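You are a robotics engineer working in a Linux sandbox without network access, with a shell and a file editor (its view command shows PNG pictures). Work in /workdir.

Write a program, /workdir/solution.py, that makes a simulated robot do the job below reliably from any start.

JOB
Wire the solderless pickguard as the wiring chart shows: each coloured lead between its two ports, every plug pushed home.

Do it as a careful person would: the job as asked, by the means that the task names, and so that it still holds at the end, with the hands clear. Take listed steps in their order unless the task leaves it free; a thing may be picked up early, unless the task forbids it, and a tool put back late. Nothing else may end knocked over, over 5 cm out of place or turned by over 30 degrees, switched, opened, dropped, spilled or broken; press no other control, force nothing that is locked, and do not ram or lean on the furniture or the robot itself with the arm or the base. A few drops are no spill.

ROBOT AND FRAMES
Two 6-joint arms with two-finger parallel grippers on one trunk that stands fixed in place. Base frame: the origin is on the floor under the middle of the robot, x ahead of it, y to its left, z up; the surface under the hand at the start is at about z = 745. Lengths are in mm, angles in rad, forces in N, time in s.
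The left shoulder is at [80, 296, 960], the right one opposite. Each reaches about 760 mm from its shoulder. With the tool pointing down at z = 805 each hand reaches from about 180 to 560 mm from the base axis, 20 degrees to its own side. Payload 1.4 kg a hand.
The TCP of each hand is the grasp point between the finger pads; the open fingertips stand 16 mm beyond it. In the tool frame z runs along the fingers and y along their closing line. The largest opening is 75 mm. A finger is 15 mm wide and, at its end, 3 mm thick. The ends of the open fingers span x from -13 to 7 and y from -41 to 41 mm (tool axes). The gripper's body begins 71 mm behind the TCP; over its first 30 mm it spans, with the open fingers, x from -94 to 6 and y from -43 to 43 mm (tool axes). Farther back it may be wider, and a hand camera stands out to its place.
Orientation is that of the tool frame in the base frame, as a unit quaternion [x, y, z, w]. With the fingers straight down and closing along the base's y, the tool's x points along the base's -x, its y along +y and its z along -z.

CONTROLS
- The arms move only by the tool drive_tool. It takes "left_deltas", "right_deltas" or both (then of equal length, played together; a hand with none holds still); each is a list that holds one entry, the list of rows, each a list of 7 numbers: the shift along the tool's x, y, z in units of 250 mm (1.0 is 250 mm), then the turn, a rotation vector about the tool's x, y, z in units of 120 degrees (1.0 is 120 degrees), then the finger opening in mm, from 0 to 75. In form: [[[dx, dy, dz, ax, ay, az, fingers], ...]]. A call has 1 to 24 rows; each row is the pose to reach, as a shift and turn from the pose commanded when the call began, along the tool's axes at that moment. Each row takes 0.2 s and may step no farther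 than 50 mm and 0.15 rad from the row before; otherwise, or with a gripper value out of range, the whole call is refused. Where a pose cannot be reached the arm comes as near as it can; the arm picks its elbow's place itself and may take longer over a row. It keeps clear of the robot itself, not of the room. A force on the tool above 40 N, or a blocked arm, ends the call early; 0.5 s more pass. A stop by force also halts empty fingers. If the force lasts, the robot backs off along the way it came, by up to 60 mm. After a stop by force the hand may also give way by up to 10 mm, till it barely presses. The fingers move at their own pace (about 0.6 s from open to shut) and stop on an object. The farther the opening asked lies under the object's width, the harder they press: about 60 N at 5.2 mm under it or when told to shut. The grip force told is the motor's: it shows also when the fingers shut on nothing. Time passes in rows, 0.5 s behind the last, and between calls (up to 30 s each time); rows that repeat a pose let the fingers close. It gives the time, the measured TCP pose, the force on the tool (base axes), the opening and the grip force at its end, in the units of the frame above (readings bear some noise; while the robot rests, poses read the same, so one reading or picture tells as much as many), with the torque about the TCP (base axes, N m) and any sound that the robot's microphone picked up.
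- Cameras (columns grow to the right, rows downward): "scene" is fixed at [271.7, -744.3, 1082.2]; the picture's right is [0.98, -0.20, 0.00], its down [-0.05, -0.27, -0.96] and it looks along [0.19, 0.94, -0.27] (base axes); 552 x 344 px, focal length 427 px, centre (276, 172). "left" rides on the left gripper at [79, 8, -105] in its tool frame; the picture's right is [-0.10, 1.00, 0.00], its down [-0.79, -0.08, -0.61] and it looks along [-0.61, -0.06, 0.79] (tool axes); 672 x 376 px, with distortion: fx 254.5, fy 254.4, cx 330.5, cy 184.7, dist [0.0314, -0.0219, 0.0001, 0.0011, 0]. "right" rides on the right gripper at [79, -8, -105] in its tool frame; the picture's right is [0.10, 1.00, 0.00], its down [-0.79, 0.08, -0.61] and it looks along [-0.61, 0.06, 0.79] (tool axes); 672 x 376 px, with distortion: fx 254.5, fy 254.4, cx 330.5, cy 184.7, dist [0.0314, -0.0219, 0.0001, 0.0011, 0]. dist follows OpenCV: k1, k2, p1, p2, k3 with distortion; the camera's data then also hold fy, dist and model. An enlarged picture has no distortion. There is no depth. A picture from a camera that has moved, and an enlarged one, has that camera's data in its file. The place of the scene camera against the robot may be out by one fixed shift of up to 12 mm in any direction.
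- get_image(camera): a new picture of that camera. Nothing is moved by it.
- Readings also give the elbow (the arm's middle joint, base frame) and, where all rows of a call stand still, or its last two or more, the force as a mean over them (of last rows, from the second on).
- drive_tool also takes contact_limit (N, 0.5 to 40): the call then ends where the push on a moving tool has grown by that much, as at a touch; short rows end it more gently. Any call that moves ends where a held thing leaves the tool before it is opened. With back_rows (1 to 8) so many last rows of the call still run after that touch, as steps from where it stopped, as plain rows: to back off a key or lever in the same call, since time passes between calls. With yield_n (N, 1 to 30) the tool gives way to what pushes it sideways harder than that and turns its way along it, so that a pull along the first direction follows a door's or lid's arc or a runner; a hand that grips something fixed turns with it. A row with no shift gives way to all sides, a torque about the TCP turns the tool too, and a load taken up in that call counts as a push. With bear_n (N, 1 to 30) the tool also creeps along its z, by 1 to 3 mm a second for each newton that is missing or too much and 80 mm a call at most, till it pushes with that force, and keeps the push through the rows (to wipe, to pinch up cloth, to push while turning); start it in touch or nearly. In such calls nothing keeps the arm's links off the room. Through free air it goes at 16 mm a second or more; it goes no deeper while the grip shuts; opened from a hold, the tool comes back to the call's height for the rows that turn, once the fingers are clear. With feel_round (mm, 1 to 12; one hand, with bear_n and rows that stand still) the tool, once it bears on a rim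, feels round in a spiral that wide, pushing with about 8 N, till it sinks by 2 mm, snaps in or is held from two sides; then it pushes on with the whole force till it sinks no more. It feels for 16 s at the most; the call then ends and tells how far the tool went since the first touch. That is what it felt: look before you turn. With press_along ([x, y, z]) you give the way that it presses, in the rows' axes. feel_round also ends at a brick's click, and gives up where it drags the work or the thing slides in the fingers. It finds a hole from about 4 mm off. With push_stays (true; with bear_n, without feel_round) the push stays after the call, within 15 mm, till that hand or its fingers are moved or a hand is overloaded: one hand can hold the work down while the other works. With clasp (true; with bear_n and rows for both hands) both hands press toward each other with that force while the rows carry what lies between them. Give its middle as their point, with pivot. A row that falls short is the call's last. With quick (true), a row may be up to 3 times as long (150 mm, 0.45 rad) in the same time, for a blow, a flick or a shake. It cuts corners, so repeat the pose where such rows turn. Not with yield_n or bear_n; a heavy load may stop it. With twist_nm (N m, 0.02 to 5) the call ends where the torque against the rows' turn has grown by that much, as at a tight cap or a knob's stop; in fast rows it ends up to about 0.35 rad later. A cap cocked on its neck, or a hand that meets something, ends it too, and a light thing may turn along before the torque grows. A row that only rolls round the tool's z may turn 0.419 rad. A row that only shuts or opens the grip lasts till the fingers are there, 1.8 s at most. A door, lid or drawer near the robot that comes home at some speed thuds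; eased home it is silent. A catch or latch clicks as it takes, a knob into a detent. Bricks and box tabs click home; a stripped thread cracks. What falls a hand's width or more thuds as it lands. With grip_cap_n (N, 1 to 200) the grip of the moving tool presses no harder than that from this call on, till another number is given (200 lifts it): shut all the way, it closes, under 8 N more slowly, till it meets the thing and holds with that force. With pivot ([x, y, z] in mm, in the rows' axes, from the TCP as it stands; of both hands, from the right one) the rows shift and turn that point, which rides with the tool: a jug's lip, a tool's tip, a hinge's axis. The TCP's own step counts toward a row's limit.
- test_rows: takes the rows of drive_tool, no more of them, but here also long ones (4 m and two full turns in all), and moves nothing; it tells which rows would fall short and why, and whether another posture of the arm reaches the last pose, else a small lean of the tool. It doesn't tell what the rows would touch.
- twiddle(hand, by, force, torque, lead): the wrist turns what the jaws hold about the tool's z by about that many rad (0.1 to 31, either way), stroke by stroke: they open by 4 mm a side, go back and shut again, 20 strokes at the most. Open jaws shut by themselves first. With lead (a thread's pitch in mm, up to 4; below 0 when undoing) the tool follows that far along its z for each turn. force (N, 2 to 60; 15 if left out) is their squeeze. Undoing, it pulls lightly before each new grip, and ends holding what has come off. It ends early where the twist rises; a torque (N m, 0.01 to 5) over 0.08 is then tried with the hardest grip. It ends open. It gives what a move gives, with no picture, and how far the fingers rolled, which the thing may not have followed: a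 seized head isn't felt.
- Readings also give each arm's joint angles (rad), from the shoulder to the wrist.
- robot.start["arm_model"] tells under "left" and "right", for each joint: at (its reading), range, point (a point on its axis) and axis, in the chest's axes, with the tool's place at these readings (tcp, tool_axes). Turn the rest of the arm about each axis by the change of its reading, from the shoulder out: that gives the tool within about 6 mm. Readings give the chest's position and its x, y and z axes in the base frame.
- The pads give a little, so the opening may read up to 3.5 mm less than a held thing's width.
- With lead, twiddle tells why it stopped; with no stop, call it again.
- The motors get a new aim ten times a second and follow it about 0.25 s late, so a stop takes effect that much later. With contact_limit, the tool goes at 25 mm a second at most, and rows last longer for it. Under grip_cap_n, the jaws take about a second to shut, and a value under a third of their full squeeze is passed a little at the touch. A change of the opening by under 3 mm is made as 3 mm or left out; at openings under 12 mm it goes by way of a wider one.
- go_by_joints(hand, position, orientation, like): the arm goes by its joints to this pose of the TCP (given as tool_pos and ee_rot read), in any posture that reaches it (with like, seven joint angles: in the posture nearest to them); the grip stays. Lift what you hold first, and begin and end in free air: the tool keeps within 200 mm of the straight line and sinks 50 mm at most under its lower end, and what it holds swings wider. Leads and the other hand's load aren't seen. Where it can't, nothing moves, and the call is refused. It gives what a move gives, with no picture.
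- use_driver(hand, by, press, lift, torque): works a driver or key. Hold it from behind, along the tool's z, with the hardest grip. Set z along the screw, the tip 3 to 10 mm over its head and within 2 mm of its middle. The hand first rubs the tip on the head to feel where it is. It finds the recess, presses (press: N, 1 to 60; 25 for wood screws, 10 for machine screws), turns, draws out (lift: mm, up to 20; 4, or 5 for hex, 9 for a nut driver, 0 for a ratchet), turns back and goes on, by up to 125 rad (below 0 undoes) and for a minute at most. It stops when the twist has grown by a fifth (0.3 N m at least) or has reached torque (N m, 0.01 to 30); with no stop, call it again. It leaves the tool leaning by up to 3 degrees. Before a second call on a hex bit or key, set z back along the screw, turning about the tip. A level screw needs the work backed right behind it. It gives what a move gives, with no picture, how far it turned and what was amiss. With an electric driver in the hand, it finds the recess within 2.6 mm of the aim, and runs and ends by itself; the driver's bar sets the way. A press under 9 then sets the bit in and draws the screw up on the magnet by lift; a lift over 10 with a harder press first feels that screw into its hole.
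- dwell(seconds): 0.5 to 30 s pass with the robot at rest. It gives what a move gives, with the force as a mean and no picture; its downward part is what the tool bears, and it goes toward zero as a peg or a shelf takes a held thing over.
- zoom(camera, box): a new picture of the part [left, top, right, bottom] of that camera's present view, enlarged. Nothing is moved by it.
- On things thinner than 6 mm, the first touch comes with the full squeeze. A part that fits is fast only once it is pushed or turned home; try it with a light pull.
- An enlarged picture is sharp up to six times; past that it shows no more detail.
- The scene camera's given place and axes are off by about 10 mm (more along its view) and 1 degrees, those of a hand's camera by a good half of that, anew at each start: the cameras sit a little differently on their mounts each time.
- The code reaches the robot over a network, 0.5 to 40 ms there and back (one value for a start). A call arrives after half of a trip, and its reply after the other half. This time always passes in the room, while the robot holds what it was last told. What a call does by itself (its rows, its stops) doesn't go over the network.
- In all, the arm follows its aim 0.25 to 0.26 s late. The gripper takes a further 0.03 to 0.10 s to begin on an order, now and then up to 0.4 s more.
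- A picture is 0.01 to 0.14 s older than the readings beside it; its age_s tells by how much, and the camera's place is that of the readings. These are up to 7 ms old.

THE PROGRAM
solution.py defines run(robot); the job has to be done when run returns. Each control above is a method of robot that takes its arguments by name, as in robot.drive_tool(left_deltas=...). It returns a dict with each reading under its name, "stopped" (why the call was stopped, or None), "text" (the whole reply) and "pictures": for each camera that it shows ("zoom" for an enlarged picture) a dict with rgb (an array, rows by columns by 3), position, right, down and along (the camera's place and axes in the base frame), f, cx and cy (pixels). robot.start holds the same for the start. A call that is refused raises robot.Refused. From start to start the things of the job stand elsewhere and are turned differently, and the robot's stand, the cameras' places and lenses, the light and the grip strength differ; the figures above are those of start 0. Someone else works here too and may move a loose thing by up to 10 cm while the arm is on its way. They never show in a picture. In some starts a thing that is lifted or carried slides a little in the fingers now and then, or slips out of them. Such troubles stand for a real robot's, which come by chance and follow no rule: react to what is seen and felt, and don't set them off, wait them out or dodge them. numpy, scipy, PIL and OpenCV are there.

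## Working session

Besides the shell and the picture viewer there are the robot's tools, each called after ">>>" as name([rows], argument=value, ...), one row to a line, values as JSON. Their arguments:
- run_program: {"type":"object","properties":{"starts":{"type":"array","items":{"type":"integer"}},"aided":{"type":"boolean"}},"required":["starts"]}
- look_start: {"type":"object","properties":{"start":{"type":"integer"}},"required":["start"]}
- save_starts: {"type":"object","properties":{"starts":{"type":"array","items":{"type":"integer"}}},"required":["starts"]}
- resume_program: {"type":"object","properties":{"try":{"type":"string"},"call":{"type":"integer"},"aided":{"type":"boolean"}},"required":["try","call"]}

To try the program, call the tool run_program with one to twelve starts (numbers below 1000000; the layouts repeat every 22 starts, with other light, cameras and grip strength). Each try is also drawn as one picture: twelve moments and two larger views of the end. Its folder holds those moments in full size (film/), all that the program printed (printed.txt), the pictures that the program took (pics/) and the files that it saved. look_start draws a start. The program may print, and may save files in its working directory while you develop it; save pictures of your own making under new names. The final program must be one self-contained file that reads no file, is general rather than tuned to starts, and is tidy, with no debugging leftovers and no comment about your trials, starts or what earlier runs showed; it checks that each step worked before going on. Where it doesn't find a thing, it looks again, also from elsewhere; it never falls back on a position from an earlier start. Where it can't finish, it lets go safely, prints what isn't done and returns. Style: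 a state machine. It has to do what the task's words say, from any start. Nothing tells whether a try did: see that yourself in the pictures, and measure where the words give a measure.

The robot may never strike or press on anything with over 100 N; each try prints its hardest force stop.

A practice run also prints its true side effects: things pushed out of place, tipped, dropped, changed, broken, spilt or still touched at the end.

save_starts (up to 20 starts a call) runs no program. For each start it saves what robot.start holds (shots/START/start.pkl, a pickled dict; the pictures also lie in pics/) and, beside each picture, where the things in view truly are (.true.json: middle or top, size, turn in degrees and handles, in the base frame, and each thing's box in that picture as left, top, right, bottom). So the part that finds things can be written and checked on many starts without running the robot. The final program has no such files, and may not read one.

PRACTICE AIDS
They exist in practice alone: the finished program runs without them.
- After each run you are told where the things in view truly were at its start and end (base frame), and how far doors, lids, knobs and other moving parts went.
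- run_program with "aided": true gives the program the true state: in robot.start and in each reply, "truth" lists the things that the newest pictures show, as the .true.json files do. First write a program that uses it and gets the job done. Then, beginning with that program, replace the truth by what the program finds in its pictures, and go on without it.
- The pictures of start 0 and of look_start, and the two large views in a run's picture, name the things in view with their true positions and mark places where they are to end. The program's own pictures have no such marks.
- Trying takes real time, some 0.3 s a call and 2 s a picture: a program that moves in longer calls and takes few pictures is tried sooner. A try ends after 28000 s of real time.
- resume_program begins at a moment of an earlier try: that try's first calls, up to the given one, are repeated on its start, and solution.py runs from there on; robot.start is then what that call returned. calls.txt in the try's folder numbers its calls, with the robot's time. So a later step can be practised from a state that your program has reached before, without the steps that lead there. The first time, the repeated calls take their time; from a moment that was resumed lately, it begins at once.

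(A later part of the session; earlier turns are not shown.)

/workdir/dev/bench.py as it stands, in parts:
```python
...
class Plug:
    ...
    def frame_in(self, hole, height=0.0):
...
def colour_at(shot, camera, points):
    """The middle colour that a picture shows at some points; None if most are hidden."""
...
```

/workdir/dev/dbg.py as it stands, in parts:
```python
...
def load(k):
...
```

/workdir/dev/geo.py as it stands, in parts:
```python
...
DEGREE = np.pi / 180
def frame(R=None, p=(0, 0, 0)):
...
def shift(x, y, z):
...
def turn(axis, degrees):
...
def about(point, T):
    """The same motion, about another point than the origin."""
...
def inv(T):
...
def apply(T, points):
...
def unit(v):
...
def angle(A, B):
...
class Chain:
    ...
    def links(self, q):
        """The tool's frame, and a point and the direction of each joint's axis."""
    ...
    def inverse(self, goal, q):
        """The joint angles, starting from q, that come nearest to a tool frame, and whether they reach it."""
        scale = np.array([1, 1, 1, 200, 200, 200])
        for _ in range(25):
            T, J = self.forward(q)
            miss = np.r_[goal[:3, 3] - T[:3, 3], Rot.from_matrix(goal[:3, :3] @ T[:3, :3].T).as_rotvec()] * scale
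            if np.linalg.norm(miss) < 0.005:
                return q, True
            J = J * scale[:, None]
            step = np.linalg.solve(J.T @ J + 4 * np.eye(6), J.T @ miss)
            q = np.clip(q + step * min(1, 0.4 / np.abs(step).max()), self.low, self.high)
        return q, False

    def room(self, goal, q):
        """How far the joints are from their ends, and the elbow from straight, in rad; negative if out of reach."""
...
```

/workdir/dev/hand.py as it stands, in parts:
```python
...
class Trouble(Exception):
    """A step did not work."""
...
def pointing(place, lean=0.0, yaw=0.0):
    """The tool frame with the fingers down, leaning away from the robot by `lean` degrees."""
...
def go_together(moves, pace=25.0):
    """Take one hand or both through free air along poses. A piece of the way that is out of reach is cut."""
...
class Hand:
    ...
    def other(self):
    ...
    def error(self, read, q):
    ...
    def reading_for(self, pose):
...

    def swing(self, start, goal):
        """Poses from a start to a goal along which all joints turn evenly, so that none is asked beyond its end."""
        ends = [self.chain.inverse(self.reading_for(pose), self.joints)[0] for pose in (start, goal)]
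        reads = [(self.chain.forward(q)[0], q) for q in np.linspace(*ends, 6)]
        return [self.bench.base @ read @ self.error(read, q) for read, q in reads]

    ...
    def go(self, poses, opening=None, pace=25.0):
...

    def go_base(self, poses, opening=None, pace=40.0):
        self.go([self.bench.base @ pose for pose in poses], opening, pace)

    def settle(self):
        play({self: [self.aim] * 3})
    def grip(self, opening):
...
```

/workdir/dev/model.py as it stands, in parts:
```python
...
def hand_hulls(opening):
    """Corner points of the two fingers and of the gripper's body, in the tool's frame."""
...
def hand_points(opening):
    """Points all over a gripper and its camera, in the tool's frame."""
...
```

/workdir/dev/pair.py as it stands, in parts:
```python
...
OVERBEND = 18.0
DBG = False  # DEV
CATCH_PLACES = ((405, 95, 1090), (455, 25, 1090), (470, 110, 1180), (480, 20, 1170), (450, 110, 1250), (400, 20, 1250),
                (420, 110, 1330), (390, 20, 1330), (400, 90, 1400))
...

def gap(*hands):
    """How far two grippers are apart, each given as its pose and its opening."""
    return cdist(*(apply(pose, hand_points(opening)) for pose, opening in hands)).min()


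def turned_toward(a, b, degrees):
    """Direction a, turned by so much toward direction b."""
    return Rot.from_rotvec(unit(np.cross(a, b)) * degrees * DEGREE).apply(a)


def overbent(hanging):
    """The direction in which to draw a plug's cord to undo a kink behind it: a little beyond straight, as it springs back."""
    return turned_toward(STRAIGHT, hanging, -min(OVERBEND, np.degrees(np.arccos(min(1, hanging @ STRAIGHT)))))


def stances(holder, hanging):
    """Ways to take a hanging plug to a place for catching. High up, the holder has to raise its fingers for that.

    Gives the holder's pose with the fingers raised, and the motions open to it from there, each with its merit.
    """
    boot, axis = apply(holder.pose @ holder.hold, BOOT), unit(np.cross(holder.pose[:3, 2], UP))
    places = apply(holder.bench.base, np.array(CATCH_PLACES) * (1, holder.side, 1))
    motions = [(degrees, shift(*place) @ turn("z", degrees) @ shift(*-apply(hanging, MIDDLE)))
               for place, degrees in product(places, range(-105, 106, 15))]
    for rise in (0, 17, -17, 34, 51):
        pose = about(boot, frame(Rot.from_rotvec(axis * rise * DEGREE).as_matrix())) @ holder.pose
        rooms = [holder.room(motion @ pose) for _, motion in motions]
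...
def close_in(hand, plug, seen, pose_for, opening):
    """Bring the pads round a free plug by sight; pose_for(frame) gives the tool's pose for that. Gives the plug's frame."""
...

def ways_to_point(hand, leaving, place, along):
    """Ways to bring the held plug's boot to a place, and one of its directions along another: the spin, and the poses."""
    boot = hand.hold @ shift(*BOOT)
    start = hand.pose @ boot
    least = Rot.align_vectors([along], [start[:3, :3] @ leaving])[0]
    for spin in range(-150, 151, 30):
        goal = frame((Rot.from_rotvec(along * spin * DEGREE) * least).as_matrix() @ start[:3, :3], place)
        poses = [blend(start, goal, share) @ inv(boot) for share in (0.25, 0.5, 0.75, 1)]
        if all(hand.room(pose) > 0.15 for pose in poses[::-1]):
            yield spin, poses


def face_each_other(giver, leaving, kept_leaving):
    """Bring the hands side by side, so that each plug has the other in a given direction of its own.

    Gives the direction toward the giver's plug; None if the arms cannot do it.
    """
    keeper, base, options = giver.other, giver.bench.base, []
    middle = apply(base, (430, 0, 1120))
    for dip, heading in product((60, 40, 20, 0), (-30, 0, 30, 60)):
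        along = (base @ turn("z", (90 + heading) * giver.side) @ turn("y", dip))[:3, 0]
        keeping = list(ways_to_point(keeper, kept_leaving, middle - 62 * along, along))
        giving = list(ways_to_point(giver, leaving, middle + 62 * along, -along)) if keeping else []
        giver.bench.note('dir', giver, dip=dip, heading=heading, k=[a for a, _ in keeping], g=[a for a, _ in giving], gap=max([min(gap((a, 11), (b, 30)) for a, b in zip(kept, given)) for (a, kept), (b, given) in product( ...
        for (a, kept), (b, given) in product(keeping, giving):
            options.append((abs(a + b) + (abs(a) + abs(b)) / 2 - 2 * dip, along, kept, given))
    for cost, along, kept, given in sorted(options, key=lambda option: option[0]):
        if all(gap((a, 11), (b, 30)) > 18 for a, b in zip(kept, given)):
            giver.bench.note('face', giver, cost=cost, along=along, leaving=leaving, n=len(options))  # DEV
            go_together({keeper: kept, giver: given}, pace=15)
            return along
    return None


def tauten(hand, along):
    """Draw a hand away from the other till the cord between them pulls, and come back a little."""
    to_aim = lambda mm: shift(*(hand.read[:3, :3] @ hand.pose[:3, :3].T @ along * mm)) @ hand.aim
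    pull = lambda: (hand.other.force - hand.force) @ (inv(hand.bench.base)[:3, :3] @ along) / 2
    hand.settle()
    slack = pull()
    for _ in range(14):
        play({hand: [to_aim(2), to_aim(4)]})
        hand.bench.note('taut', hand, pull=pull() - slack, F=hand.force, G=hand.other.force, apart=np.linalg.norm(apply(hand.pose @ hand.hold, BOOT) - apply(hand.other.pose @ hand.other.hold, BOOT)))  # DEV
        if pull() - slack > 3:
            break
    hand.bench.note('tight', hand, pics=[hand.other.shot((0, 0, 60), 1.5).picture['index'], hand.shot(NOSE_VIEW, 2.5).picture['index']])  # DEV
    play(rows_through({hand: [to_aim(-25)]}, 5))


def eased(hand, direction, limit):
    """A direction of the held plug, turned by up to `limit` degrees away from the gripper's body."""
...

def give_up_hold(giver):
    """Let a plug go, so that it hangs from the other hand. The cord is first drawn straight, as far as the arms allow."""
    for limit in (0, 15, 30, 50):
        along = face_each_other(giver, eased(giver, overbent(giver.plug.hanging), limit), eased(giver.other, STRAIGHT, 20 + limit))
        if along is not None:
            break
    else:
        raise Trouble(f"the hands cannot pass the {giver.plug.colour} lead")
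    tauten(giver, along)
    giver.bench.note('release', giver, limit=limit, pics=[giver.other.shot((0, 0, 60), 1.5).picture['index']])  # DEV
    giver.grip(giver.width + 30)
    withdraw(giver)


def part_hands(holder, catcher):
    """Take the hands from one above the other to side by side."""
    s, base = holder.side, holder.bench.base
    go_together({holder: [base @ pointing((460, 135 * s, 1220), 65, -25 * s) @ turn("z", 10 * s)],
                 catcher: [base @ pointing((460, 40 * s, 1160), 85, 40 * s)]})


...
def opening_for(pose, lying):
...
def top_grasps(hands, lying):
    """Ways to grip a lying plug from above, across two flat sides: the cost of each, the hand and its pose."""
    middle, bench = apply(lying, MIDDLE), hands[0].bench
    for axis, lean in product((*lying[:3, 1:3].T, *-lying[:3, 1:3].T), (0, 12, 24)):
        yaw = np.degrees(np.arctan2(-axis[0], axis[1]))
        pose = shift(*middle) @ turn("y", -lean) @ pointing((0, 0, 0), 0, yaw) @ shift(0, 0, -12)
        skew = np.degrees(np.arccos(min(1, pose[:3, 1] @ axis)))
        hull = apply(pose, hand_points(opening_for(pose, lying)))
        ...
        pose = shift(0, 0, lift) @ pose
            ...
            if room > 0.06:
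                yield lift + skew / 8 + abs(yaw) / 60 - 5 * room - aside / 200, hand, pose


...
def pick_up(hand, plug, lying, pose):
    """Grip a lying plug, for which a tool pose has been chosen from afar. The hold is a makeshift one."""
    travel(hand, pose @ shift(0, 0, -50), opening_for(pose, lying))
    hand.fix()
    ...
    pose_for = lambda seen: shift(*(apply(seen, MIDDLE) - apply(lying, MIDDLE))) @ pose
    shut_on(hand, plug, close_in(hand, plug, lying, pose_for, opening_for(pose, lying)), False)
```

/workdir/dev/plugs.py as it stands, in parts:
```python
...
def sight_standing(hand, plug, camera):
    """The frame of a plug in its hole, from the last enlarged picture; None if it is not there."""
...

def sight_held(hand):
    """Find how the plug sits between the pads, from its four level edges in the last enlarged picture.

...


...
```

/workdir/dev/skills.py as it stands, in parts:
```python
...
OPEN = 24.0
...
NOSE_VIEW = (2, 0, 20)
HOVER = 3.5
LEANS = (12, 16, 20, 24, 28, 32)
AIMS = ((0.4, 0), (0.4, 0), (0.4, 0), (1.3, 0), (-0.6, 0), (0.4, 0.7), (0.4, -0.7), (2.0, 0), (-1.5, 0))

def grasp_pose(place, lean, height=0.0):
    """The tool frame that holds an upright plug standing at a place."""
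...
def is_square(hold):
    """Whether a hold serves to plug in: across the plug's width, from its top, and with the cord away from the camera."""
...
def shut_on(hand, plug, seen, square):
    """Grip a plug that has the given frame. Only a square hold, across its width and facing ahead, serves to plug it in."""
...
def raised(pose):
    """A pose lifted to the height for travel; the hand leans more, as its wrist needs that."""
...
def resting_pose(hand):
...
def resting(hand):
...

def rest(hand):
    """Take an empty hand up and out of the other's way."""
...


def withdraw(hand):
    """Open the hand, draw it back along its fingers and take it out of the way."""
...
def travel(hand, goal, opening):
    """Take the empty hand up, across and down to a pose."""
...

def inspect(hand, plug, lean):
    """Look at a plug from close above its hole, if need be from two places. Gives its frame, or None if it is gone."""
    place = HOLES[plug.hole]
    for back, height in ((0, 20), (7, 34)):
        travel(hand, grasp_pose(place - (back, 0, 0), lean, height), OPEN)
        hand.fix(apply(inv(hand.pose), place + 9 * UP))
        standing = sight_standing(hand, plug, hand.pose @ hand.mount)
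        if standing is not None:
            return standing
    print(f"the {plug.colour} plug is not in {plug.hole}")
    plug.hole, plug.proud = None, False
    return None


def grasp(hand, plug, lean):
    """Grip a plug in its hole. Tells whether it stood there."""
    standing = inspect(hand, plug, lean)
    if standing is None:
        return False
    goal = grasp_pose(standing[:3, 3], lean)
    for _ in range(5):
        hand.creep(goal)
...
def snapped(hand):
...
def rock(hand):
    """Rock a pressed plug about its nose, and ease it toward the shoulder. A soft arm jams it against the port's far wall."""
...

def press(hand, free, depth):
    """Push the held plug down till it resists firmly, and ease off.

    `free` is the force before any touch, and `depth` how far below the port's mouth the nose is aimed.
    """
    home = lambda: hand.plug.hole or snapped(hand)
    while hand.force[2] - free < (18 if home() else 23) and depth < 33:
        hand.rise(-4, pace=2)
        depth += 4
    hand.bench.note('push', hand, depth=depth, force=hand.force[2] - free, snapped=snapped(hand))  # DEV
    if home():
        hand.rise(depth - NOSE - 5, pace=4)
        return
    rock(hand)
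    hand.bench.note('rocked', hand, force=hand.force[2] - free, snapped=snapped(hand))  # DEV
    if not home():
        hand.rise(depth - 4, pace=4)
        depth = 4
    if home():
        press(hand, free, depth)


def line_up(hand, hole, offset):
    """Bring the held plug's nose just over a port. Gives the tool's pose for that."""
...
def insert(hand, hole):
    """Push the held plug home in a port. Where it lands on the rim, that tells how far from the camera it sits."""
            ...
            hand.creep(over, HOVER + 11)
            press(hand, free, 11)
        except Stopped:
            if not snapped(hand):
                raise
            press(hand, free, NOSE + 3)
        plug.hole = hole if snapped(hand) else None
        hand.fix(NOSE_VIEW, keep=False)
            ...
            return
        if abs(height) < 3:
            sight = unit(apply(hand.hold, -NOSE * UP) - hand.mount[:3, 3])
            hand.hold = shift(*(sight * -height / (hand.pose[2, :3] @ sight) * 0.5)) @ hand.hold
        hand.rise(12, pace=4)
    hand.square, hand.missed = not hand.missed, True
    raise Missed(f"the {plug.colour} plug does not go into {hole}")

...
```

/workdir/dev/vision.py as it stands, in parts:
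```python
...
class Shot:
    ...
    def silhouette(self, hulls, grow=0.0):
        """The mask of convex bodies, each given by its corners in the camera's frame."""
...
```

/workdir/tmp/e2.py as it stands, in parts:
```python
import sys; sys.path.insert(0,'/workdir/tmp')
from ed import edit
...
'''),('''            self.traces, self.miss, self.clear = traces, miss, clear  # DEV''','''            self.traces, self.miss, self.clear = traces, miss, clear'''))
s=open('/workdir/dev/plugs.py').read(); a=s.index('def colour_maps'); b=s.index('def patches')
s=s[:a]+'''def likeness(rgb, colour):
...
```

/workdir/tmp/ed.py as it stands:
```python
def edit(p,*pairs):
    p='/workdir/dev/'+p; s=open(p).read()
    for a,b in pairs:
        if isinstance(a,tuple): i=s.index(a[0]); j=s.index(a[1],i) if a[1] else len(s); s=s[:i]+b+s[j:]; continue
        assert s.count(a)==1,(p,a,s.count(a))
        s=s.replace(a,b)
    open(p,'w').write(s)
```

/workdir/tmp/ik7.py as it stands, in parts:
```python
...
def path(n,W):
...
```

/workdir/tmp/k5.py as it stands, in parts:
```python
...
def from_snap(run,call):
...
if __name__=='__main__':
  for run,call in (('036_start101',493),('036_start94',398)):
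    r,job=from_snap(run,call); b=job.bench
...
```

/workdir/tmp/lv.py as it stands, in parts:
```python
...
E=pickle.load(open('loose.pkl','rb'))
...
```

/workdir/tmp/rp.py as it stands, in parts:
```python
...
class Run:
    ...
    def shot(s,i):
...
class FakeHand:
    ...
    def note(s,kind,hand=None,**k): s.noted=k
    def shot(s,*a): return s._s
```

```bash
cd /workdir && cp -r dev old/dev_037mid && python - <<'E'
import sys; sys.path.insert(0,'/workdir/tmp')
from ed import edit
edit('geo.py',('''        scale = np.array([1, 1, 1, 200, 200, 200])
''','''        scale, left = np.array([1, 1, 1, 200, 200, 200]), inv(self.links(q)[0]) @ goal
        roll = q[5] + np.arctan2(left[1, 0] - left[0, 1], left[0, 0] + left[1, 1])
        q = np.clip(np.r_[q[:5], np.angle(np.exp(1j * roll))], self.low, self.high)
'''))
edit('hand.py',('''    def swing(self, start, goal):''','''    def swing(self, start, goal, number=6):'''),
 ('np.linspace(*ends, 6)]','np.linspace(*ends, number)]'),
 ('''    def go_base(self, poses, opening=None, pace=40.0):
        self.go([self.bench.base @ pose for pose in poses], opening, pace)

''',''))
edit('pair.py',(('def ways_to_point(','def tauten('),'''def ways_to_point(hand, leaving, place, along):
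    """Ways to bring the held plug's boot to a place, and one of its directions along another: the spin, and the poses."""
    boot = hand.hold @ shift(*BOOT)
    start = hand.pose @ boot
    least = Rot.align_vectors([along], [start[:3, :3] @ leaving])[0]
    for spin in range(-180, 180, 30):
        goal = frame((Rot.from_rotvec(along * spin * DEGREE) * least).as_matrix() @ start[:3, :3], place) @ inv(boot)
        if hand.room(goal) > 0.15:
            yield angle(hand.pose, goal), hand.swing(hand.pose, goal, 9)


def glide(ways):
    """Take both hands along their ways, shifted so that the cord's ends draw near or apart evenly. Tells whether they could."""
    apart = np.subtract(*([apply(pose @ hand.hold, BOOT) for pose in way] for hand, way in ways.items()))
    lengths = np.linalg.norm(apart, axis=1)
    excess = unit(apart) * (lengths - np.linspace(lengths[0], lengths[-1], len(lengths)))[:, None] / 2
    ways = {hand: [shift(*(sign * d)) @ pose for pose, d in zip(way, excess)][1:] for sign, (hand, way) in zip((-1, 1), ways.items())}
    clear = (all(gap((a, 20), (b, 20)) > 16 for a, b in zip(*ways.values()))
             and all(hand.room(pose) > 0.02 for hand, way in ways.items() for pose in way))
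    if clear:
        go_together(ways, pace=15)
    return clear


def face_each_other(giver, leaving, kept_leaving):
    """Bring the hands side by side, so that each plug has the other in a given direction of its own.

    Gives the direction toward the giver's plug; None if the arms cannot do it.
    """
    keeper, base, options = giver.other, giver.bench.base, []
    middle = apply(base, (430, 0, 1120))
    for dip, heading in product((60, 40, 20, 0), (-30, 0, 30, 60)):
        along = (base @ turn("z", (90 + heading) * giver.side) @ turn("y", dip))[:3, 0]
        keeping = list(ways_to_point(keeper, kept_leaving, middle - 62 * along, along))
        giving = list(ways_to_point(giver, leaving, middle + 62 * along, -along)) if keeping else []
        for (a, kept), (b, given) in product(keeping, giving):
            options.append((a + b - 2 * dip, along, kept, given))
    for cost, along, kept, given in sorted(options, key=lambda option: option[0]):
        if gap((kept[-1], 11), (given[-1], 30)) > 18 and glide({keeper: kept, giver: given}):
            giver.bench.note('face', giver, cost=cost, along=along, leaving=leaving, n=len(options))  # DEV
            return along
    return None


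def spread(hands):
    """Bring the hands level and pointing inward, where each wrist can roll freely. Tells whether they got there."""
    for heading, share in product((40, 25), (1, 0.5, 0)):
        ways = {}
        for hand in hands:
            pose = hand.bench.base @ pointing((450, 55 * hand.side, 1180), 80, -heading * hand.side)
            roll = share * hand.joints[5] - hand.chain.inverse(hand.reading_for(pose), hand.joints)[0][5]
            ways[hand] = hand.swing(hand.pose, pose @ turn("z", roll / DEGREE), 9)
        if glide(ways):
            hands[0].bench.note('spread', hands[0], heading=heading, share=share)  # DEV
            return True
    return False


'''),
(('def give_up_hold(','def part_hands('),'''def straighten(giver, limits):
    """Draw the cord straight behind the giver's plug, or as nearly as the arms allow. Tells whether they could."""
    for limit in limits:
        along = face_each_other(giver, eased(giver, overbent(giver.plug.hanging), limit), eased(giver.other, STRAIGHT, 20 + limit))
        if along is not None:
            giver.bench.note('release', giver, limit=limit)  # DEV
            tauten(giver, along)
            return True
    return False


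def give_up_hold(giver):
    """Let a plug go, so that it hangs from the other hand."""
    if not straighten(giver, (0, 15)):
        beside = spread(giver.bench.hands)
        if not straighten(giver, (0, 15, 30, 50)) and not beside:
            raise Trouble(f"the hands cannot pass the {giver.plug.colour} lead")
    giver.grip(giver.width + 30)
    withdraw(giver)


'''),('''DBG = False  # DEV
''',''))
E
cd tmp; cat > k7.py <<'E'
from k5 import *
for run,call in (('036_start101',493),('036_start94',398),('036_start101',411),('036_start101',450)):
    r,job=from_snap(run,call); b=job.bench
    b.note=lambda kind,h=None,**k: print('  ',kind,{a:np.round(np.array(v,float),2).tolist() for a,v in k.items() if a!='pics'}) if kind in('face','spread','release') else None
    pair.tauten=lambda h,a:None
    st=dict(gap=999,far=0)
    def watch():
        P={h:h.bench.base@r.T[h.name]@h.error(r.T[h.name],r.q[h.name]) for h in job.hands}; st['gap']=min(st['gap'],gap(*((P[h],r.w[h.name]) for h in P)))
        if all(h.plug for h in P): st['far']=max(st['far'],np.linalg.norm(np.subtract(*(apply(P[h]@h.hold,BOOT) for h in P))))
    r.watch=watch; t=time.time()
    print(run,call); give_up_hold(job.first); print(st,time.time()-t)
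E
OMP_NUM_THREADS=1 python k7.py
```

```text
036_start101 493Traceback (most recent call last):
  File "/workdir/tmp/k7.py", line 11, in <module>
    print(run,call); give_up_hold(job.first); print(st,time.time()-t)
                     ~~~~~~~~~~~~^^^^^^^^^^^
  File "/workdir/dev/pair.py", line 263, in give_up_hold
    raise Trouble(f"the hands cannot pass the {giver.plug.colour} lead")
hand.Trouble: the hands cannot pass the purple lead
```

```bash
cd /workdir/tmp; cat > k8.py <<'E'
from k5 import *
r,job=from_snap('036_start101',493); b=job.bench
def dbg(ways):
    apart = np.subtract(*([apply(pose @ hand.hold, BOOT) for pose in way] for hand, way in ways.items()))
    lengths = np.linalg.norm(apart, axis=1)
    excess = unit(apart) * (lengths - np.linspace(lengths[0], lengths[-1], len(lengths)))[:, None] / 2
    ways = {hand: [shift(*(sign * d)) @ pose for pose, d in zip(way, excess)] for sign, (hand, way) in zip((-1, 1), ways.items())}
    print(np.round([gap((a,20),(b,20)) for a,b in zip(*ways.values())]),np.round(lengths),np.round([min(h.room(p) for p in w) for h,w in ways.items()],2))
    return False
pair.glide=dbg
spread(job.hands)
E
OMP_NUM_THREADS=1 python k8.py
```

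```text
[23. 22. 16.  9. 10. 44. 70. 76. 74.] [123.  93.  70.  53.  43.  44.  57.  78. 103.] [0.59 0.38]
[23. 21. 13.  3.  6. 38. 70. 70. 68.] [123.  94.  72.  57.  50.  50.  60.  77. 100.] [0.59 0.38]
[23. 21.  7.  2.  7. 29. 63. 71. 68.] [123.  95.  75.  62.  57.  57.  64.  76.  95.] [0.59 0.38]
[23. 21. 16.  8.  4. 14. 32. 39. 47.] [123.  97.  76.  60.  53.  56.  69.  87. 109.] [0.59 0.38]
[23. 20. 10.  2.  2.  7. 30. 45. 64.] [123.  98.  78.  64.  57.  60.  70.  86. 106.] [0.59 0.38]
[23. 18.  7.  5.  2. 24. 48. 57. 55.] [123.  98.  78.  65.  59.  60.  68.  82. 100.] [0.59 0.38]
```

```bash
cd /workdir && python - <<'E'
import sys; sys.path.insert(0,'/workdir/tmp')
from ed import edit
edit('pair.py',(('def spread(','def tauten('),'''def inward(hand, aside, above, roll):
    """The way to a level pose that points inward, with the wrist's last joint at a given angle."""
    rise = above if hand.pose[2, 3] > hand.other.pose[2, 3] else -above
    pose = hand.bench.base @ pointing((450, aside * hand.side, 1180 + rise), 85, -40 * hand.side)
    roll -= hand.chain.inverse(hand.reading_for(pose), hand.joints)[0][5]
    return hand.swing(hand.pose, pose @ turn("z", roll / DEGREE), 9)


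def spread(hands):
    """Turn the hands inward, and then bring them side by side, where each wrist can roll freely. Tells whether they got there."""
    for aside, above in ((20, 60), (55, 0)):
        beside = any(glide({hand: inward(hand, aside, above, share * hand.joints[5]) for hand in hands}) for share in (1, 0.5, 0))
        hands[0].bench.note('spread', hands[0], beside=beside)  # DEV
    return beside


'''))
E
cd tmp; OMP_NUM_THREADS=1 python k7.py; ls -la new?.pkl
```

```text
036_start101 493
   spread {'beside': 0.0}
   spread {'beside': 0.0}Traceback (most recent call last):
  File "/workdir/tmp/k7.py", line 11, in <module>
    print(run,call); give_up_hold(job.first); print(st,time.time()-t)
                     ~~~~~~~~~~~~^^^^^^^^^^^
  File "/workdir/dev/pair.py", line 265, in give_up_hold
    raise Trouble(f"the hands cannot pass the {giver.plug.colour} lead")
hand.Trouble: the hands cannot pass the purple lead
ls: cannot access 'new?.pkl': No such file or directory
```

```bash
cd /workdir/tmp; OMP_NUM_THREADS=1 python k8.py
```

```text
[23. 25. 20. 14. 10.  6. 23. 34. 62.] [123. 108.  98.  94.  93.  95. 100. 108. 119.] [0.59 0.38]
[23. 24. 20. 15. 12.  4.  7. 29. 56.] [123. 108.  99.  95.  95.  98. 104. 112. 124.] [0.59 0.38]
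[23. 24. 15.  6.  2.  6. 17. 37. 37.] [123. 108. 100.  96.  95.  97. 102. 111. 125.] [0.59 0.38]
[23. 23. 17.  9. 17. 49. 73. 74. 73.] [123.  92.  68.  49.  38.  41.  56.  78. 103.] [0.59 0.38]
[23. 22. 16. 10.  5. 42. 73. 71. 68.] [123.  93.  70.  54.  46.  47.  59.  78. 100.] [0.59 0.38]
[23. 20.  6.  3.  5. 39. 69. 70. 68.] [123.  94.  72.  59.  52.  53.  62.  76.  96.] [0.59 0.38]
```

```bash
cd /workdir && python - <<'E'
import sys; sys.path.insert(0,'/workdir/tmp')
from ed import edit
edit('pair.py',('''1180 + rise), 85, -40 * hand.side)''','''1180 + rise), 85 - rise / 3, -40 * hand.side)'''))
E
cd tmp; OMP_NUM_THREADS=1 python k8.py;  OMP_NUM_THREADS=1 python k7.py; ls -la new?.pkl
```

```text
[23. 28. 27. 27. 28. 43. 64. 76. 80.] [123. 110. 100.  93.  90.  89.  93. 100. 113.] [0.5  0.38]
[23. 27. 28. 27. 37. 32. 49. 66. 79.] [123. 111. 102.  96.  93.  93.  96. 104. 117.] [0.5  0.38]
[23. 28. 29. 23. 13. 32. 47. 69. 81.] [123. 111. 103.  98.  95.  95.  98. 105. 117.] [0.51 0.25]
[23. 23. 17.  9. 17. 49. 73. 74. 73.] [123.  92.  68.  49.  38.  41.  56.  78. 103.] [0.59 0.38]
[23. 22. 16. 10.  5. 42. 73. 71. 68.] [123.  93.  70.  54.  46.  47.  59.  78. 100.] [0.59 0.38]
[23. 20.  6.  3.  5. 39. 69. 70. 68.] [123.  94.  72.  59.  52.  53.  62.  76.  96.] [0.59 0.38]
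036_start101 493
   spread {'beside': 1.0}
   spread {'beside': 1.0}
   face {'cost': 216.82, 'along': [0.47, -0.88, 0.0], 'leaving': [0.99, 0.0, 0.17], 'n': 34.0}
   release {'limit': 0.0}
{'gap': np.float64(22.947239138694176), 'far': np.float64(124.02506372100936)} 21.634864807128906
036_start94 398
   face {'cost': 191.58, 'along': [0.46, -0.82, -0.34], 'leaving': [0.97, 0.24, -0.03], 'n': 73.0}
   release {'limit': 0.0}
{'gap': np.float64(15.184686139049717), 'far': np.float64(123.80789200179873)} 8.511509656906128
036_start101 411
   spread {'beside': 1.0}
   spread {'beside': 1.0}
   face {'cost': 207.72, 'along': [-0.85, 0.53, 0.0], 'leaving': [0.89, 0.03, 0.46], 'n': 12.0}
   release {'limit': 0.0}
{'gap': np.float64(17.94081684027547), 'far': np.float64(125.46469746657858)} 21.809993982315063
036_start101 450
   spread {'beside': 1.0}
   spread {'beside': 1.0}
   face {'cost': 230.72, 'along': [0.03, 0.94, -0.34], 'leaving': [0.96, -0.22, -0.14], 'n': 29.0}
   release {'limit': 15.0}
{'gap': np.float64(26.176219168428787), 'far': np.float64(124.04886828253723)} 30.00032901763916ls: cannot access 'new?.pkl': No such file or directory
```

```bash
cd /workdir && python - <<'E'
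import sys; sys.path.insert(0,'/workdir/tmp')
from ed import edit
edit('pair.py',(('def glide(','def face_each_other('),'''def glide(ways):
    """Take both hands along their ways, shifted so that the cord between them stays slack. Tells whether they could."""
    boots = np.array([[pose @ hand.hold @ shift(*BOOT) for pose in way] for hand, way in ways.items()])
    apart, signs = (boots[1] - boots[0])[:, :3, 3], np.array([1, -1])
    lengths = np.linalg.norm(apart, axis=1)
    bends = np.arccos(0.999 * (boots[..., :3, 0] * unit(apart)).sum(2).T * signs) / np.pi
    allowed = np.minimum(np.linspace(lengths[0], lengths[-1], len(lengths)), CORD - 8 - 35 * (bends ** 2).sum(1))
    excess = unit(apart) * (lengths - allowed)[:, None] / 2
    ways = {hand: [shift(*(sign * d)) @ pose for pose, d in zip(ways[hand], excess)][1:] for sign, hand in zip(signs, ways)}
    clear = (all(gap((a, 16), (b, 16)) > 15 for a, b in zip(*ways.values()))
             and all(hand.room(pose) > 0.02 for hand, way in ways.items() for pose in way))
    if clear:
        go_together(ways, pace=15)
    return clear


'''),
('-40 * hand.side)','-48 * hand.side)'),('((20, 60), (55, 0))','((20, 55), (48, 0))'),
(('def gap(','def turned_toward('),''))
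edit('skills.py',(('def rest(','def withdraw('),'''def gap(*hands):
    """How far two grippers are apart, each given as its pose and its opening."""
    return cdist(*(apply(pose, hand_points(opening)) for pose, opening in hands)).min()


def ways_out(hand):
    """Ways to rest for a hand that is close by the other, high above the bench. Each begins with a swing outward."""
    outward = about(apply(hand.bench.base, hand.chain.points[0]), turn("z", 25 * hand.side))
    for rise, back in product((0, 70, -70), (0, 60)):
        aside = outward @ shift(0, 0, rise) @ hand.pose @ shift(0, 0, -back)
        yield hand.swing(hand.pose, aside) + hand.swing(aside, resting_pose(hand))


def rest(hand):
    """Take an empty hand up and out of the other's way."""
    beside = hand.other.pose, hand.other.width
    if resting(hand):
        return
    if hand.pose[2, 3] > 270 and gap((hand.pose, hand.width), beside) < 120:
        way = max(ways_out(hand), key=lambda way: min(40, *(gap((pose, hand.width), beside) for pose in way[1:])))
    else:
        way = hand.swing(raised(hand.pose), resting_pose(hand))
    hand.go(way, pace=40)


'''))
E
cd tmp; OMP_NUM_THREADS=1 python k7.py; ls -la new?.pkl
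```

```text
036_start101 493
   spread {'beside': 1.0}
   spread {'beside': 1.0}
   face {'cost': 163.85, 'along': [0.36, -0.68, -0.64], 'leaving': [0.99, 0.0, 0.17], 'n': 42.0}
   release {'limit': 0.0}
{'gap': np.float64(21.87120017977931), 'far': np.float64(124.01421458292053)} 23.094146966934204
036_start94 398
   face {'cost': 191.58, 'along': [0.46, -0.82, -0.34], 'leaving': [0.97, 0.24, -0.03], 'n': 73.0}
   release {'limit': 0.0}
{'gap': np.float64(15.184686139049717), 'far': np.float64(123.80789200179873)} 9.621027946472168
036_start101 411
   spread {'beside': 1.0}
   spread {'beside': 1.0}
   face {'cost': 208.16, 'along': [-0.85, 0.53, 0.0], 'leaving': [0.89, 0.03, 0.46], 'n': 13.0}
   release {'limit': 0.0}
{'gap': np.float64(16.0463203488193), 'far': np.float64(124.56306264923579)} 22.51586890220642
036_start101 450
   spread {'beside': 1.0}
   spread {'beside': 1.0}
   face {'cost': 100.06, 'along': [0.02, 0.5, -0.87], 'leaving': [0.96, -0.22, -0.14], 'n': 30.0}
   release {'limit': 15.0}
{'gap': np.float64(19.041742771942154), 'far': np.float64(124.06429246139926)} 34.404993295669556ls: cannot access 'new?.pkl': No such file or directory
```

```bash
cd /workdir && python - <<'E'
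import sys; sys.path.insert(0,'/workdir/tmp')
from ed import edit
edit('skills.py',(('def press(','def line_up('),'''def press(hand, free, depth):
    """Push the held plug down till it resists firmly, and ease off till it barely presses. Gives the depth that is left.

    `free` is the force before any touch, and `depth` how far below the port's mouth the nose is aimed.
    """
    home, push = lambda: hand.plug.hole or snapped(hand), lambda: hand.force[2] - free
    while push() < (18 if home() else 23) and depth < 33:
        hand.rise(-4, pace=2)
        depth += 4
    hand.bench.note('push', hand, depth=depth, force=hand.force[2] - free, snapped=snapped(hand))  # DEV
    if home():
        hand.rise(depth - NOSE - 5, pace=4)
        return NOSE + 5
    ease = max(0, push() - 7) / STIFFNESS
    rock(hand)
    hand.bench.note('rocked', hand, force=hand.force[2] - free, snapped=snapped(hand))  # DEV
    if not home():
        hand.rise(ease, pace=4)
        depth -= ease
    return press(hand, free, depth) if home() else depth


'''),
('''            press(hand, free, 11)
''','''            depth = press(hand, free, 11)
'''),('''            press(hand, free, NOSE + 3)
''','''            depth = press(hand, free, NOSE + 3)
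'''),
('''        if abs(height) < 3:
            sight = unit(apply(hand.hold, -NOSE * UP) - hand.mount[:3, 3])
            hand.hold = shift(*(sight * -height / (hand.pose[2, :3] @ sight) * 0.5)) @ hand.hold
        hand.rise(12, pace=4)
''','''        sight = unit(apply(hand.hold, -NOSE * UP) - hand.mount[:3, 3])
        error = np.interp(height, (-7, -2, 2, 7), (-6, -1, 1, 6))
        hand.hold = shift(*(sight * -error / (hand.pose[2, :3] @ sight))) @ hand.hold
        hand.rise(max(depth, 0) + 8, pace=4)
'''),
('''HOVER = 3.5
''','''HOVER = 3.5
STIFFNESS = 1.5
'''))
edit('pair.py',
('''                yield lift + skew / 8 + abs(yaw) / 60 - 5 * room - aside / 200, hand, pose
''','''                yield lift + skew / 8 + abs(yaw) / 60 - 5 * room - aside / 200 - 3 * is_square(inv(pose) @ lying), hand, pose
'''),
('''    """Grip a lying plug, for which a tool pose has been chosen from afar. The hold is a makeshift one."""''','''    """Grip a lying plug, for which a tool pose has been chosen from afar."""'''),
('''    shut_on(hand, plug, close_in(hand, plug, lying, pose_for, opening_for(pose, lying)), False)
''','''    seen = close_in(hand, plug, lying, pose_for, opening_for(pose, lying))
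    shut_on(hand, plug, seen, is_square(inv(pose) @ lying) and is_square(inv(hand.pose) @ seen))
'''))
E
cd tmp; cat > em.py <<'E'
from rp import *
import collections
mouth=np.mgrid[-1:2,-2:3,0:1].reshape(3,-1).T
rim=np.array([(x,y,0) for x in (-4,4) for y in range(-4,5,2)]+[(x,y,0) for x in (-2,0,2) for y in (-5.2,5.2)])
out=collections.defaultdict(list)
for run in sys.argv[1:]:
    R=Run(run)
    for e in R.ev:
        if e['kind']=='standing' and e['plug'][2] in PORTS:
            s=R.shot(e['pics'][0]); s.covered=s.silhouette([apply(inv(e['mount']),h) for h in hand_hulls(e['width'])],1.2*s.f/145)
            cam=e['frame']@e['camera']; occ={p[2]:p[0] for p in e['plugs']}
            for port in PORTS:
                a,b=(colour_at(s,cam,HOLES[port]+p) for p in (mouth,rim))
                if a is not None and b is not None: out[occ.get(port)].append((round(float(a.mean()/b.min()),2),round(float(a.mean())),round(float(b.min())),run[-3:],e['pics'][0],port))
for k,v in out.items():
    v.sort(); print(k,len(v),v[:3],'\n     ',np.percentile([x[0] for x in v],(5,25,50,75,95)),v[-3:])
E
OMP_NUM_THREADS=1 python em.py $(cd ../runs; ls -d 036_*); ls new?.pkl
```

```text
white 85 [(0.91, 75, 82, 't72', 190, 'NECK'), (0.91, 89, 99, 't79', 94, 'NECK'), (0.92, 92, 101, 't79', 93, 'NECK')] 
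      [0.94 0.98 1.02 1.11 1.24] [(1.29, 69, 54, 't94', 112, 'NECK'), (1.32, 71, 53, 't66', 100, 'NECK'), (1.34, 76, 57, 't66', 101, 'NECK')]
yellow 109 [(1.66, 40, 24, 't94', 123, 'SELECTOR M'), (1.88, 63, 34, 't85', 275, 'MIDDLE'), (1.93, 55, 29, 't85', 278, 'MIDDLE')] 
      [2.27 2.78 3.09 3.52 4.2 ] [(4.3, 87, 20, 't85', 277, 'SELECTOR M'), (4.34, 112, 26, 't70', 411, 'MIDDLE'), (4.42, 100, 23, 't94', 114, 'MIDDLE')]
red 93 [(0.62, 29, 46, 't66', 281, 'BRIDGE'), (0.77, 47, 61, 't72', 484, 'BRIDGE'), (0.79, 28, 36, 't87', 425, 'BRIDGE')] 
      [0.89 1.15 1.77 2.28 2.86] [(2.93, 25, 8, 't66', 270, 'SELECTOR B'), (2.94, 26, 9, 't66', 266, 'SELECTOR B'), (3.01, 26, 9, 't66', 103, 'SELECTOR B')]
None 121 [(0.1, 14, 150, 't94', 114, 'VOLUME OUT'), (0.11, 15, 141, 't71', 228, 'VOLUME IN'), (0.11, 16, 149, 't71', 227, 'VOLUME IN')] 
      [0.12 0.16 0.18 0.22 0.28] [(0.7, 30, 42, 't80', 158, 'BRIDGE'), (0.73, 71, 97, 't69', 72, 'BRIDGE'), (1.33, 28, 21, 't80', 34, 'BRIDGE')]
black 111 [(0.68, 16, 23, 't87', 420, 'BATTERY'), (0.69, 25, 36, 't79', 298, 'JACK 9V'), (0.7, 27, 38, 't75', 132, 'JACK 9V')] 
      [0.71 0.74 0.79 0.94 1.14] [(1.18, 27, 23, 't80', 217, 'JACK 9V'), (1.2, 26, 22, 't66', 280, 'BATTERY'), (1.22, 28, 23, 't66', 276, 'JACK 9V')]
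blue 96 [(0.8, 38, 48, 't85', 272, 'SELECTOR OUT'), (0.85, 36, 42, 't85', 277, 'SELECTOR OUT'), (0.89, 41, 46, 't85', 274, 'SELECTOR OUT')] 
      [0.92 1.17 1.34 1.86 2.28] [(2.36, 45, 19, 't75', 280, 'VOLUME IN'), (2.42, 52, 22, 't71', 353, 'VOLUME IN'), (2.99, 42, 14, 't71', 369, 'VOLUME IN')]
purple 159 [(0.57, 33, 58, 't70', 421, 'VOLUME OUT'), (0.58, 37, 64, 't70', 420, 'VOLUME OUT'), (0.59, 31, 53, 't70', 423, 'VOLUME OUT')] 
      [0.84 1.08 1.27 1.46 1.67] [(1.88, 34, 18, 't75', 168, 'VOLUME OUT'), (1.97, 36, 18, 't75', 284, 'VOLUME OUT'), (2.45, 45, 18, 't87', 419, 'VOLUME OUT')]
green 109 [(0.65, 33, 51, 't85', 273, 'VOLUME TONE'), (0.88, 35, 40, 't87', 410, 'VOLUME TONE'), (0.92, 52, 57, 't71', 348, 'VOLUME TONE')] 
      [0.96 1.07 1.29 1.35 1.42] [(1.43, 48, 34, 't71', 233, 'VOLUME TONE'), (1.45, 34, 23, 't87', 297, 'VOLUME TONE'), (1.46, 37, 25, 't87', 428, 'VOLUME TONE')]
orange 58 [(1.08, 53, 49, 't71', 356, 'BASS'), (1.1, 57, 52, 't71', 223, 'BASS'), (1.39, 48, 34, 't71', 360, 'TREBLE OUT')] 
      [1.41 1.68 3.07 3.51 4.62] [(4.82, 46, 9, 't87', 291, 'TREBLE OUT'), (4.87, 45, 9, 't87', 422, 'TREBLE OUT'), (4.94, 44, 9, 't87', 294, 'TREBLE OUT')]ls: cannot access 'new?.pkl': No such file or directory
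```

```bash
cd /workdir && python - <<'E'
import sys; sys.path.insert(0,'/workdir/tmp')
from ed import edit
edit('plugs.py',('''def sight_held(hand):''','''def looks_empty(hand, port):
    """Whether the last enlarged picture shows the dark mouth of a port in its white top."""
    mouth = np.mgrid[-1:2, -2:3, 0:1].reshape(3, -1).T
    rim = [*product((-4, 4), range(-4, 5, 2), [0]), *product((-2, 0, 2), (-5.2, 5.2), [0])]
    dark, light = (colour_at(hand.close, hand.pose @ hand.mount, HOLES[port] + points) for points in (mouth, rim))
    return dark is not None and light is not None and dark.mean() < 0.45 * light.min()


def sight_held(hand):'''))
edit('skills.py',(('def inspect(','def grasp(hand'),'''def inspect(hand, plug, lean):
    """Look at a plug from close above its hole, if need be from two places. Gives its frame, or None if it is gone.

    Cords may hide the edges of a plug in a port, so that one counts as gone only if the port looks empty.
    """
    place, gone = HOLES[plug.hole], plug.hole in RACK_HOLES
    for back, height in ((0, 20), (7, 34)):
        travel(hand, grasp_pose(place - (back, 0, 0), lean, height), OPEN)
        hand.fix(apply(inv(hand.pose), place + 9 * UP))
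        standing = sight_standing(hand, plug, hand.pose @ hand.mount)
        if standing is not None:
            return standing
        gone = gone or looks_empty(hand, plug.hole)
    if not gone:
        return plug.frame_in(plug.hole)
    print(f"the {plug.colour} plug is not in {plug.hole}")
    plug.hole, plug.proud = None, False
    return None


'''))
E
sleep 200; ls tmp/new?.pkl
```

```text
tmp/new0.pkl
tmp/new1.pkl
```

```bash
cd /workdir/tmp && cat > lw.py <<'E'
from lv import *
import collections
O={**pickle.load(open('new0.pkl','rb')),**pickle.load(open('new1.pkl','rb'))}
print(len(O))
by=collections.defaultdict(list)
for i,fs in O.items():
    if fs: by[E[i]['colour']].append((round(fs[0][1],2),round(float(fs[0][2]),2),i))
    else: print('none',i)
for c,v in by.items(): print(c,len(v),'merit',sorted(v)[:5],'\n      like',sorted(v,key=lambda x:x[1])[:5])
# disagreement with old fit
print('diff from the old fit')
for i in sorted(O):
    e=E[i]; F,m,l,s=O[i][0]; old=inv(e['camera']); a=angle(F,old)
    if a>20 and m>.4 and l>.2:
        alt=[x for x in O[i] if angle(x[0],old)<20]
        print(i,e['run'],e['colour'],e['args'],'angle %.0f merit %.2f surprise %.2f'%(a,m,s),'old-like: %.2f s %.2f'%(alt[0][1],alt[0][3]) if alt else '')
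E
OMP_NUM_THREADS=1 python lw.py
```

```text
543
white 168 merit [(np.float64(0.36), 0.83, 1275), (np.float64(0.42), 0.62, 1268), (np.float64(0.55), 0.71, 1276), (np.float64(0.56), 0.58, 1283), (np.float64(0.6), 0.71, 1278)] 
      like [(np.float64(0.56), 0.58, 1283), (np.float64(0.42), 0.62, 1268), (np.float64(0.92), 0.64, 1282), (np.float64(0.75), 0.65, 1269), (np.float64(1.05), 0.65, 1281)]
yellow 32 merit [(np.float64(1.4), 0.75, 949), (np.float64(1.42), 0.53, 871), (np.float64(1.42), 0.67, 951), (np.float64(1.43), 0.57, 1255), (np.float64(1.43), 0.81, 825)] 
      like [(np.float64(1.47), 0.53, 304), (np.float64(1.42), 0.53, 871), (np.float64(1.49), 0.53, 303), (np.float64(1.45), 0.54, 1010), (np.float64(1.44), 0.54, 872)]
red 101 merit [(np.float64(0.9), 0.44, 312), (np.float64(0.99), 0.84, 310), (np.float64(1.05), 0.65, 313), (np.float64(1.06), 0.65, 314), (np.float64(1.08), 0.76, 311)] 
      like [(np.float64(1.26), 0.28, 801), (np.float64(1.36), 0.33, 803), (np.float64(1.25), 0.33, 802), (np.float64(1.53), 0.34, 831), (np.float64(1.3), 0.34, 804)]
black 49 merit [(np.float64(1.08), 0.84, 916), (np.float64(1.08), 0.92, 593), (np.float64(1.08), 0.93, 592), (np.float64(1.1), 0.82, 915), (np.float64(1.1), 0.92, 591)] 
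      like [(np.float64(1.19), 0.75, 1091), (np.float64(1.17), 0.77, 1092), (np.float64(1.19), 0.79, 1089), (np.float64(1.27), 0.8, 967), (np.float64(1.46), 0.81, 965)]
orange 24 merit [(np.float64(1.3), 0.52, 835), (np.float64(1.32), 0.49, 880), (np.float64(1.33), 0.51, 879), (np.float64(1.35), 0.51, 836), (np.float64(1.36), 0.56, 598)] 
      like [(np.float64(1.38), 0.48, 1087), (np.float64(1.41), 0.48, 1023), (np.float64(1.32), 0.49, 880), (np.float64(1.33), 0.51, 879), (np.float64(1.35), 0.51, 836)]
purple 137 merit [(np.float64(0.34), 0.46, 1097), (np.float64(0.34), 0.5, 1098), (np.float64(0.42), 0.45, 751), (np.float64(0.57), 0.53, 846), (np.float64(0.6), 0.11, 728)] 
      like [(np.float64(0.6), 0.11, 728), (np.float64(0.8), 0.13, 748), (np.float64(0.42), 0.45, 751), (np.float64(0.34), 0.46, 1097), (np.float64(1.41), 0.49, 1138)]
green 17 merit [(np.float64(1.24), 0.69, 607), (np.float64(1.24), 0.7, 608), (np.float64(1.26), 0.62, 943), (np.float64(1.26), 0.67, 942), (np.float64(1.27), 0.63, 941)] 
      like [(np.float64(1.26), 0.62, 943), (np.float64(1.42), 0.62, 1033), (np.float64(1.35), 0.63, 893), (np.float64(1.27), 0.63, 941), (np.float64(1.26), 0.67, 942)]
blue 15 merit [(np.float64(1.4), 0.52, 897), (np.float64(1.44), 0.45, 1036), (np.float64(1.45), 0.7, 895), (np.float64(1.47), 0.78, 622), (np.float64(1.48), 0.51, 1035)] 
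      like [(np.float64(1.44), 0.45, 1036), (np.float64(1.48), 0.51, 1035), (np.float64(1.4), 0.52, 897), (np.float64(1.49), 0.59, 896), (np.float64(1.53), 0.61, 1034)]
diff from the old fit
170 030_start17 white (34, 180, 0.05) angle 59 merit 0.99 surprise 0.16 old-like: 0.63 s 1.01
171 030_start17 white (34, 180, 0.05) angle 37 merit 0.97 surprise 0.15 
310 030_start6 red (34, 180, 0.05) angle 179 merit 0.99 surprise 1.28 old-like: 0.97 s 1.28
311 030_start6 red (34, 180, 0.05) angle 32 merit 1.08 surprise 1.27 old-like: 0.61 s 1.32
312 030_start6 red (34, 180, 0.05) angle 45 merit 0.90 surprise 1.01 old-like: 0.53 s 1.04
313 030_start6 red (34, 180, 0.05) angle 156 merit 1.05 surprise 1.29 old-like: 0.83 s 1.26
315 030_start6 red (34, 180, 0.05) angle 46 merit 1.29 surprise 1.01 
727 033_start13 purple (14, 180, 0) angle 178 merit 0.89 surprise 1.02 old-like: 0.68 s 1.01
732 033_start13 purple (34, 180, 0.05) angle 20 merit 1.09 surprise 0.84 old-like: 0.88 s 0.41
733 033_start13 purple (34, 180, 0.05) angle 46 merit 1.15 surprise 1.04 old-like: 0.87 s 0.38
734 033_start13 purple (10, 40, 0.2) angle 179 merit 0.65 surprise 1.00 
739 033_start28 red (34, 180, 0.05) angle 20 merit 1.74 surprise 1.02 old-like: 1.52 s 1.02
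747 033_start35 purple (14, 180, 0) angle 178 merit 0.87 surprise 1.04 old-like: 0.65 s 1.01
753 033_start35 purple (34, 180, 0.05) angle 21 merit 1.08 surprise 1.04 old-like: 1.06 s 0.84
767 033_start35 purple (34, 180, 0.05) angle 55 merit 1.42 surprise 1.01 old-like: 1.21 s 1.00
843 036_start101 purple (14, 180, 0) angle 178 merit 0.92 surprise 1.03 old-like: 0.68 s 1.01
848 036_start101 purple (34, 180, 0.05) angle 44 merit 1.17 surprise 1.00 old-like: 1.04 s 0.27
1016 036_start72 red (34, 180, 0.2) angle 60 merit 1.52 surprise 1.01 old-like: 1.38 s 1.01
1094 036_start79 purple (14, 180, 0) angle 178 merit 0.84 surprise 1.02 old-like: 0.61 s 1.00
1099 036_start79 purple (34, 180, 0.05) angle 180 merit 1.10 surprise 1.05 old-like: 0.68 s 1.00
1115 036_start79 purple (34, 180, 0.05) angle 179 merit 1.31 surprise 1.00 old-like: 1.07 s 0.37
1116 036_start79 purple (10, 40, 0.2) angle 180 merit 1.27 surprise 1.05 old-like: 0.75 s 0.01
1117 036_start79 purple (10, 40, 0.2) angle 180 merit 1.27 surprise 1.08 old-like: 0.80 s 0.08
1118 036_start79 purple (10, 40, 0.2) angle 180 merit 1.33 surprise 1.03 old-like: 0.89 s 0.01
1124 036_start79 purple (34, 180, 0.05) angle 92 merit 0.88 surprise 1.00 
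1125 036_start79 purple (34, 180, 0.05) angle 161 merit 1.20 surprise 1.61 
1129 036_start79 purple (10, 40, 0.2) angle 28 merit 1.52 surprise 0.02 old-like: 1.07 s 0.16
1130 036_start79 purple (10, 40, 0.2) angle 26 merit 1.45 surprise 0.48 old-like: 1.11 s 0.24
1131 036_start79 purple (10, 40, 0.2) angle 27 merit 1.53 surprise 0.44 old-like: 1.02 s 0.14
1133 036_start79 purple (34, 180, 0.05) angle 29 merit 1.60 surprise 0.90 old-like: 1.58 s 0.98
1139 036_start79 purple (34, 180, 0.05) angle 121 merit 1.60 surprise 1.01 old-like: 1.02 s 1.03
1140 036_start79 purple (34, 180, 0.05) angle 30 merit 1.64 surprise 1.03 old-like: 1.44 s 1.03
1166 036_start80 white (10, 40, 0.2) angle 178 merit 1.08 surprise 1.00 old-like: 1.04 s 0.04
1267 036_start94 white (28, 180, 0.1) angle 26 merit 0.98 surprise 0.34 old-like: 0.97 s 0.16
1268 036_start94 white (10, 40, 0.2) angle 37 merit 0.42 surprise 0.47 old-like: 0.40 s 0.43
1269 036_start94 white (10, 40, 0.2) angle 55 merit 0.75 surprise 0.89 old-like: 0.20 s 0.14
1270 036_start94 white (34, 180, 0.05) angle 180 merit 1.00 surprise 1.08 
1271 036_start94 white (10, 40, 0.2) angle 35 merit 0.74 surprise 0.68 old-like: 0.51 s 0.16
1273 036_start94 white (28, 180, 0.1) angle 27 merit 0.86 surprise 0.37 old-like: 0.83 s 0.19
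1274 036_start94 white (10, 40, 0.2) angle 51 merit 0.71 surprise 0.47 old-like: 0.42 s 0.32
1276 036_start94 white (10, 40, 0.2) angle 60 merit 0.55 surprise 1.06 old-like: 0.07 s 0.44
1277 036_start94 white (34, 180, 0.05) angle 180 merit 1.06 surprise 1.11 old-like: 0.69 s 0.63
1282 036_start94 white (10, 40, 0.2) angle 46 merit 0.92 surprise 0.25 old-like: 0.51 s 0.31
1283 036_start94 white (10, 40, 0.2) angle 22 merit 0.56 surprise 0.50 old-like: 0.53 s 0.37
1284 036_start94 white (34, 180, 0.05) angle 178 merit 1.02 surprise 1.11 old-like: 0.66 s 0.64
1285 036_start94 white (10, 40, 0.2) angle 180 merit 0.86 surprise 1.08 old-like: 0.35 s 0.30
```

```bash
cd /workdir/tmp && OMP_NUM_THREADS=1 python lv.py 1275 1268 1276 1283 1278 1097 1098 751 846 734 1124 1125 310 1166 1270 1277 1284 1285
```

```text
3.4887852668762207
```

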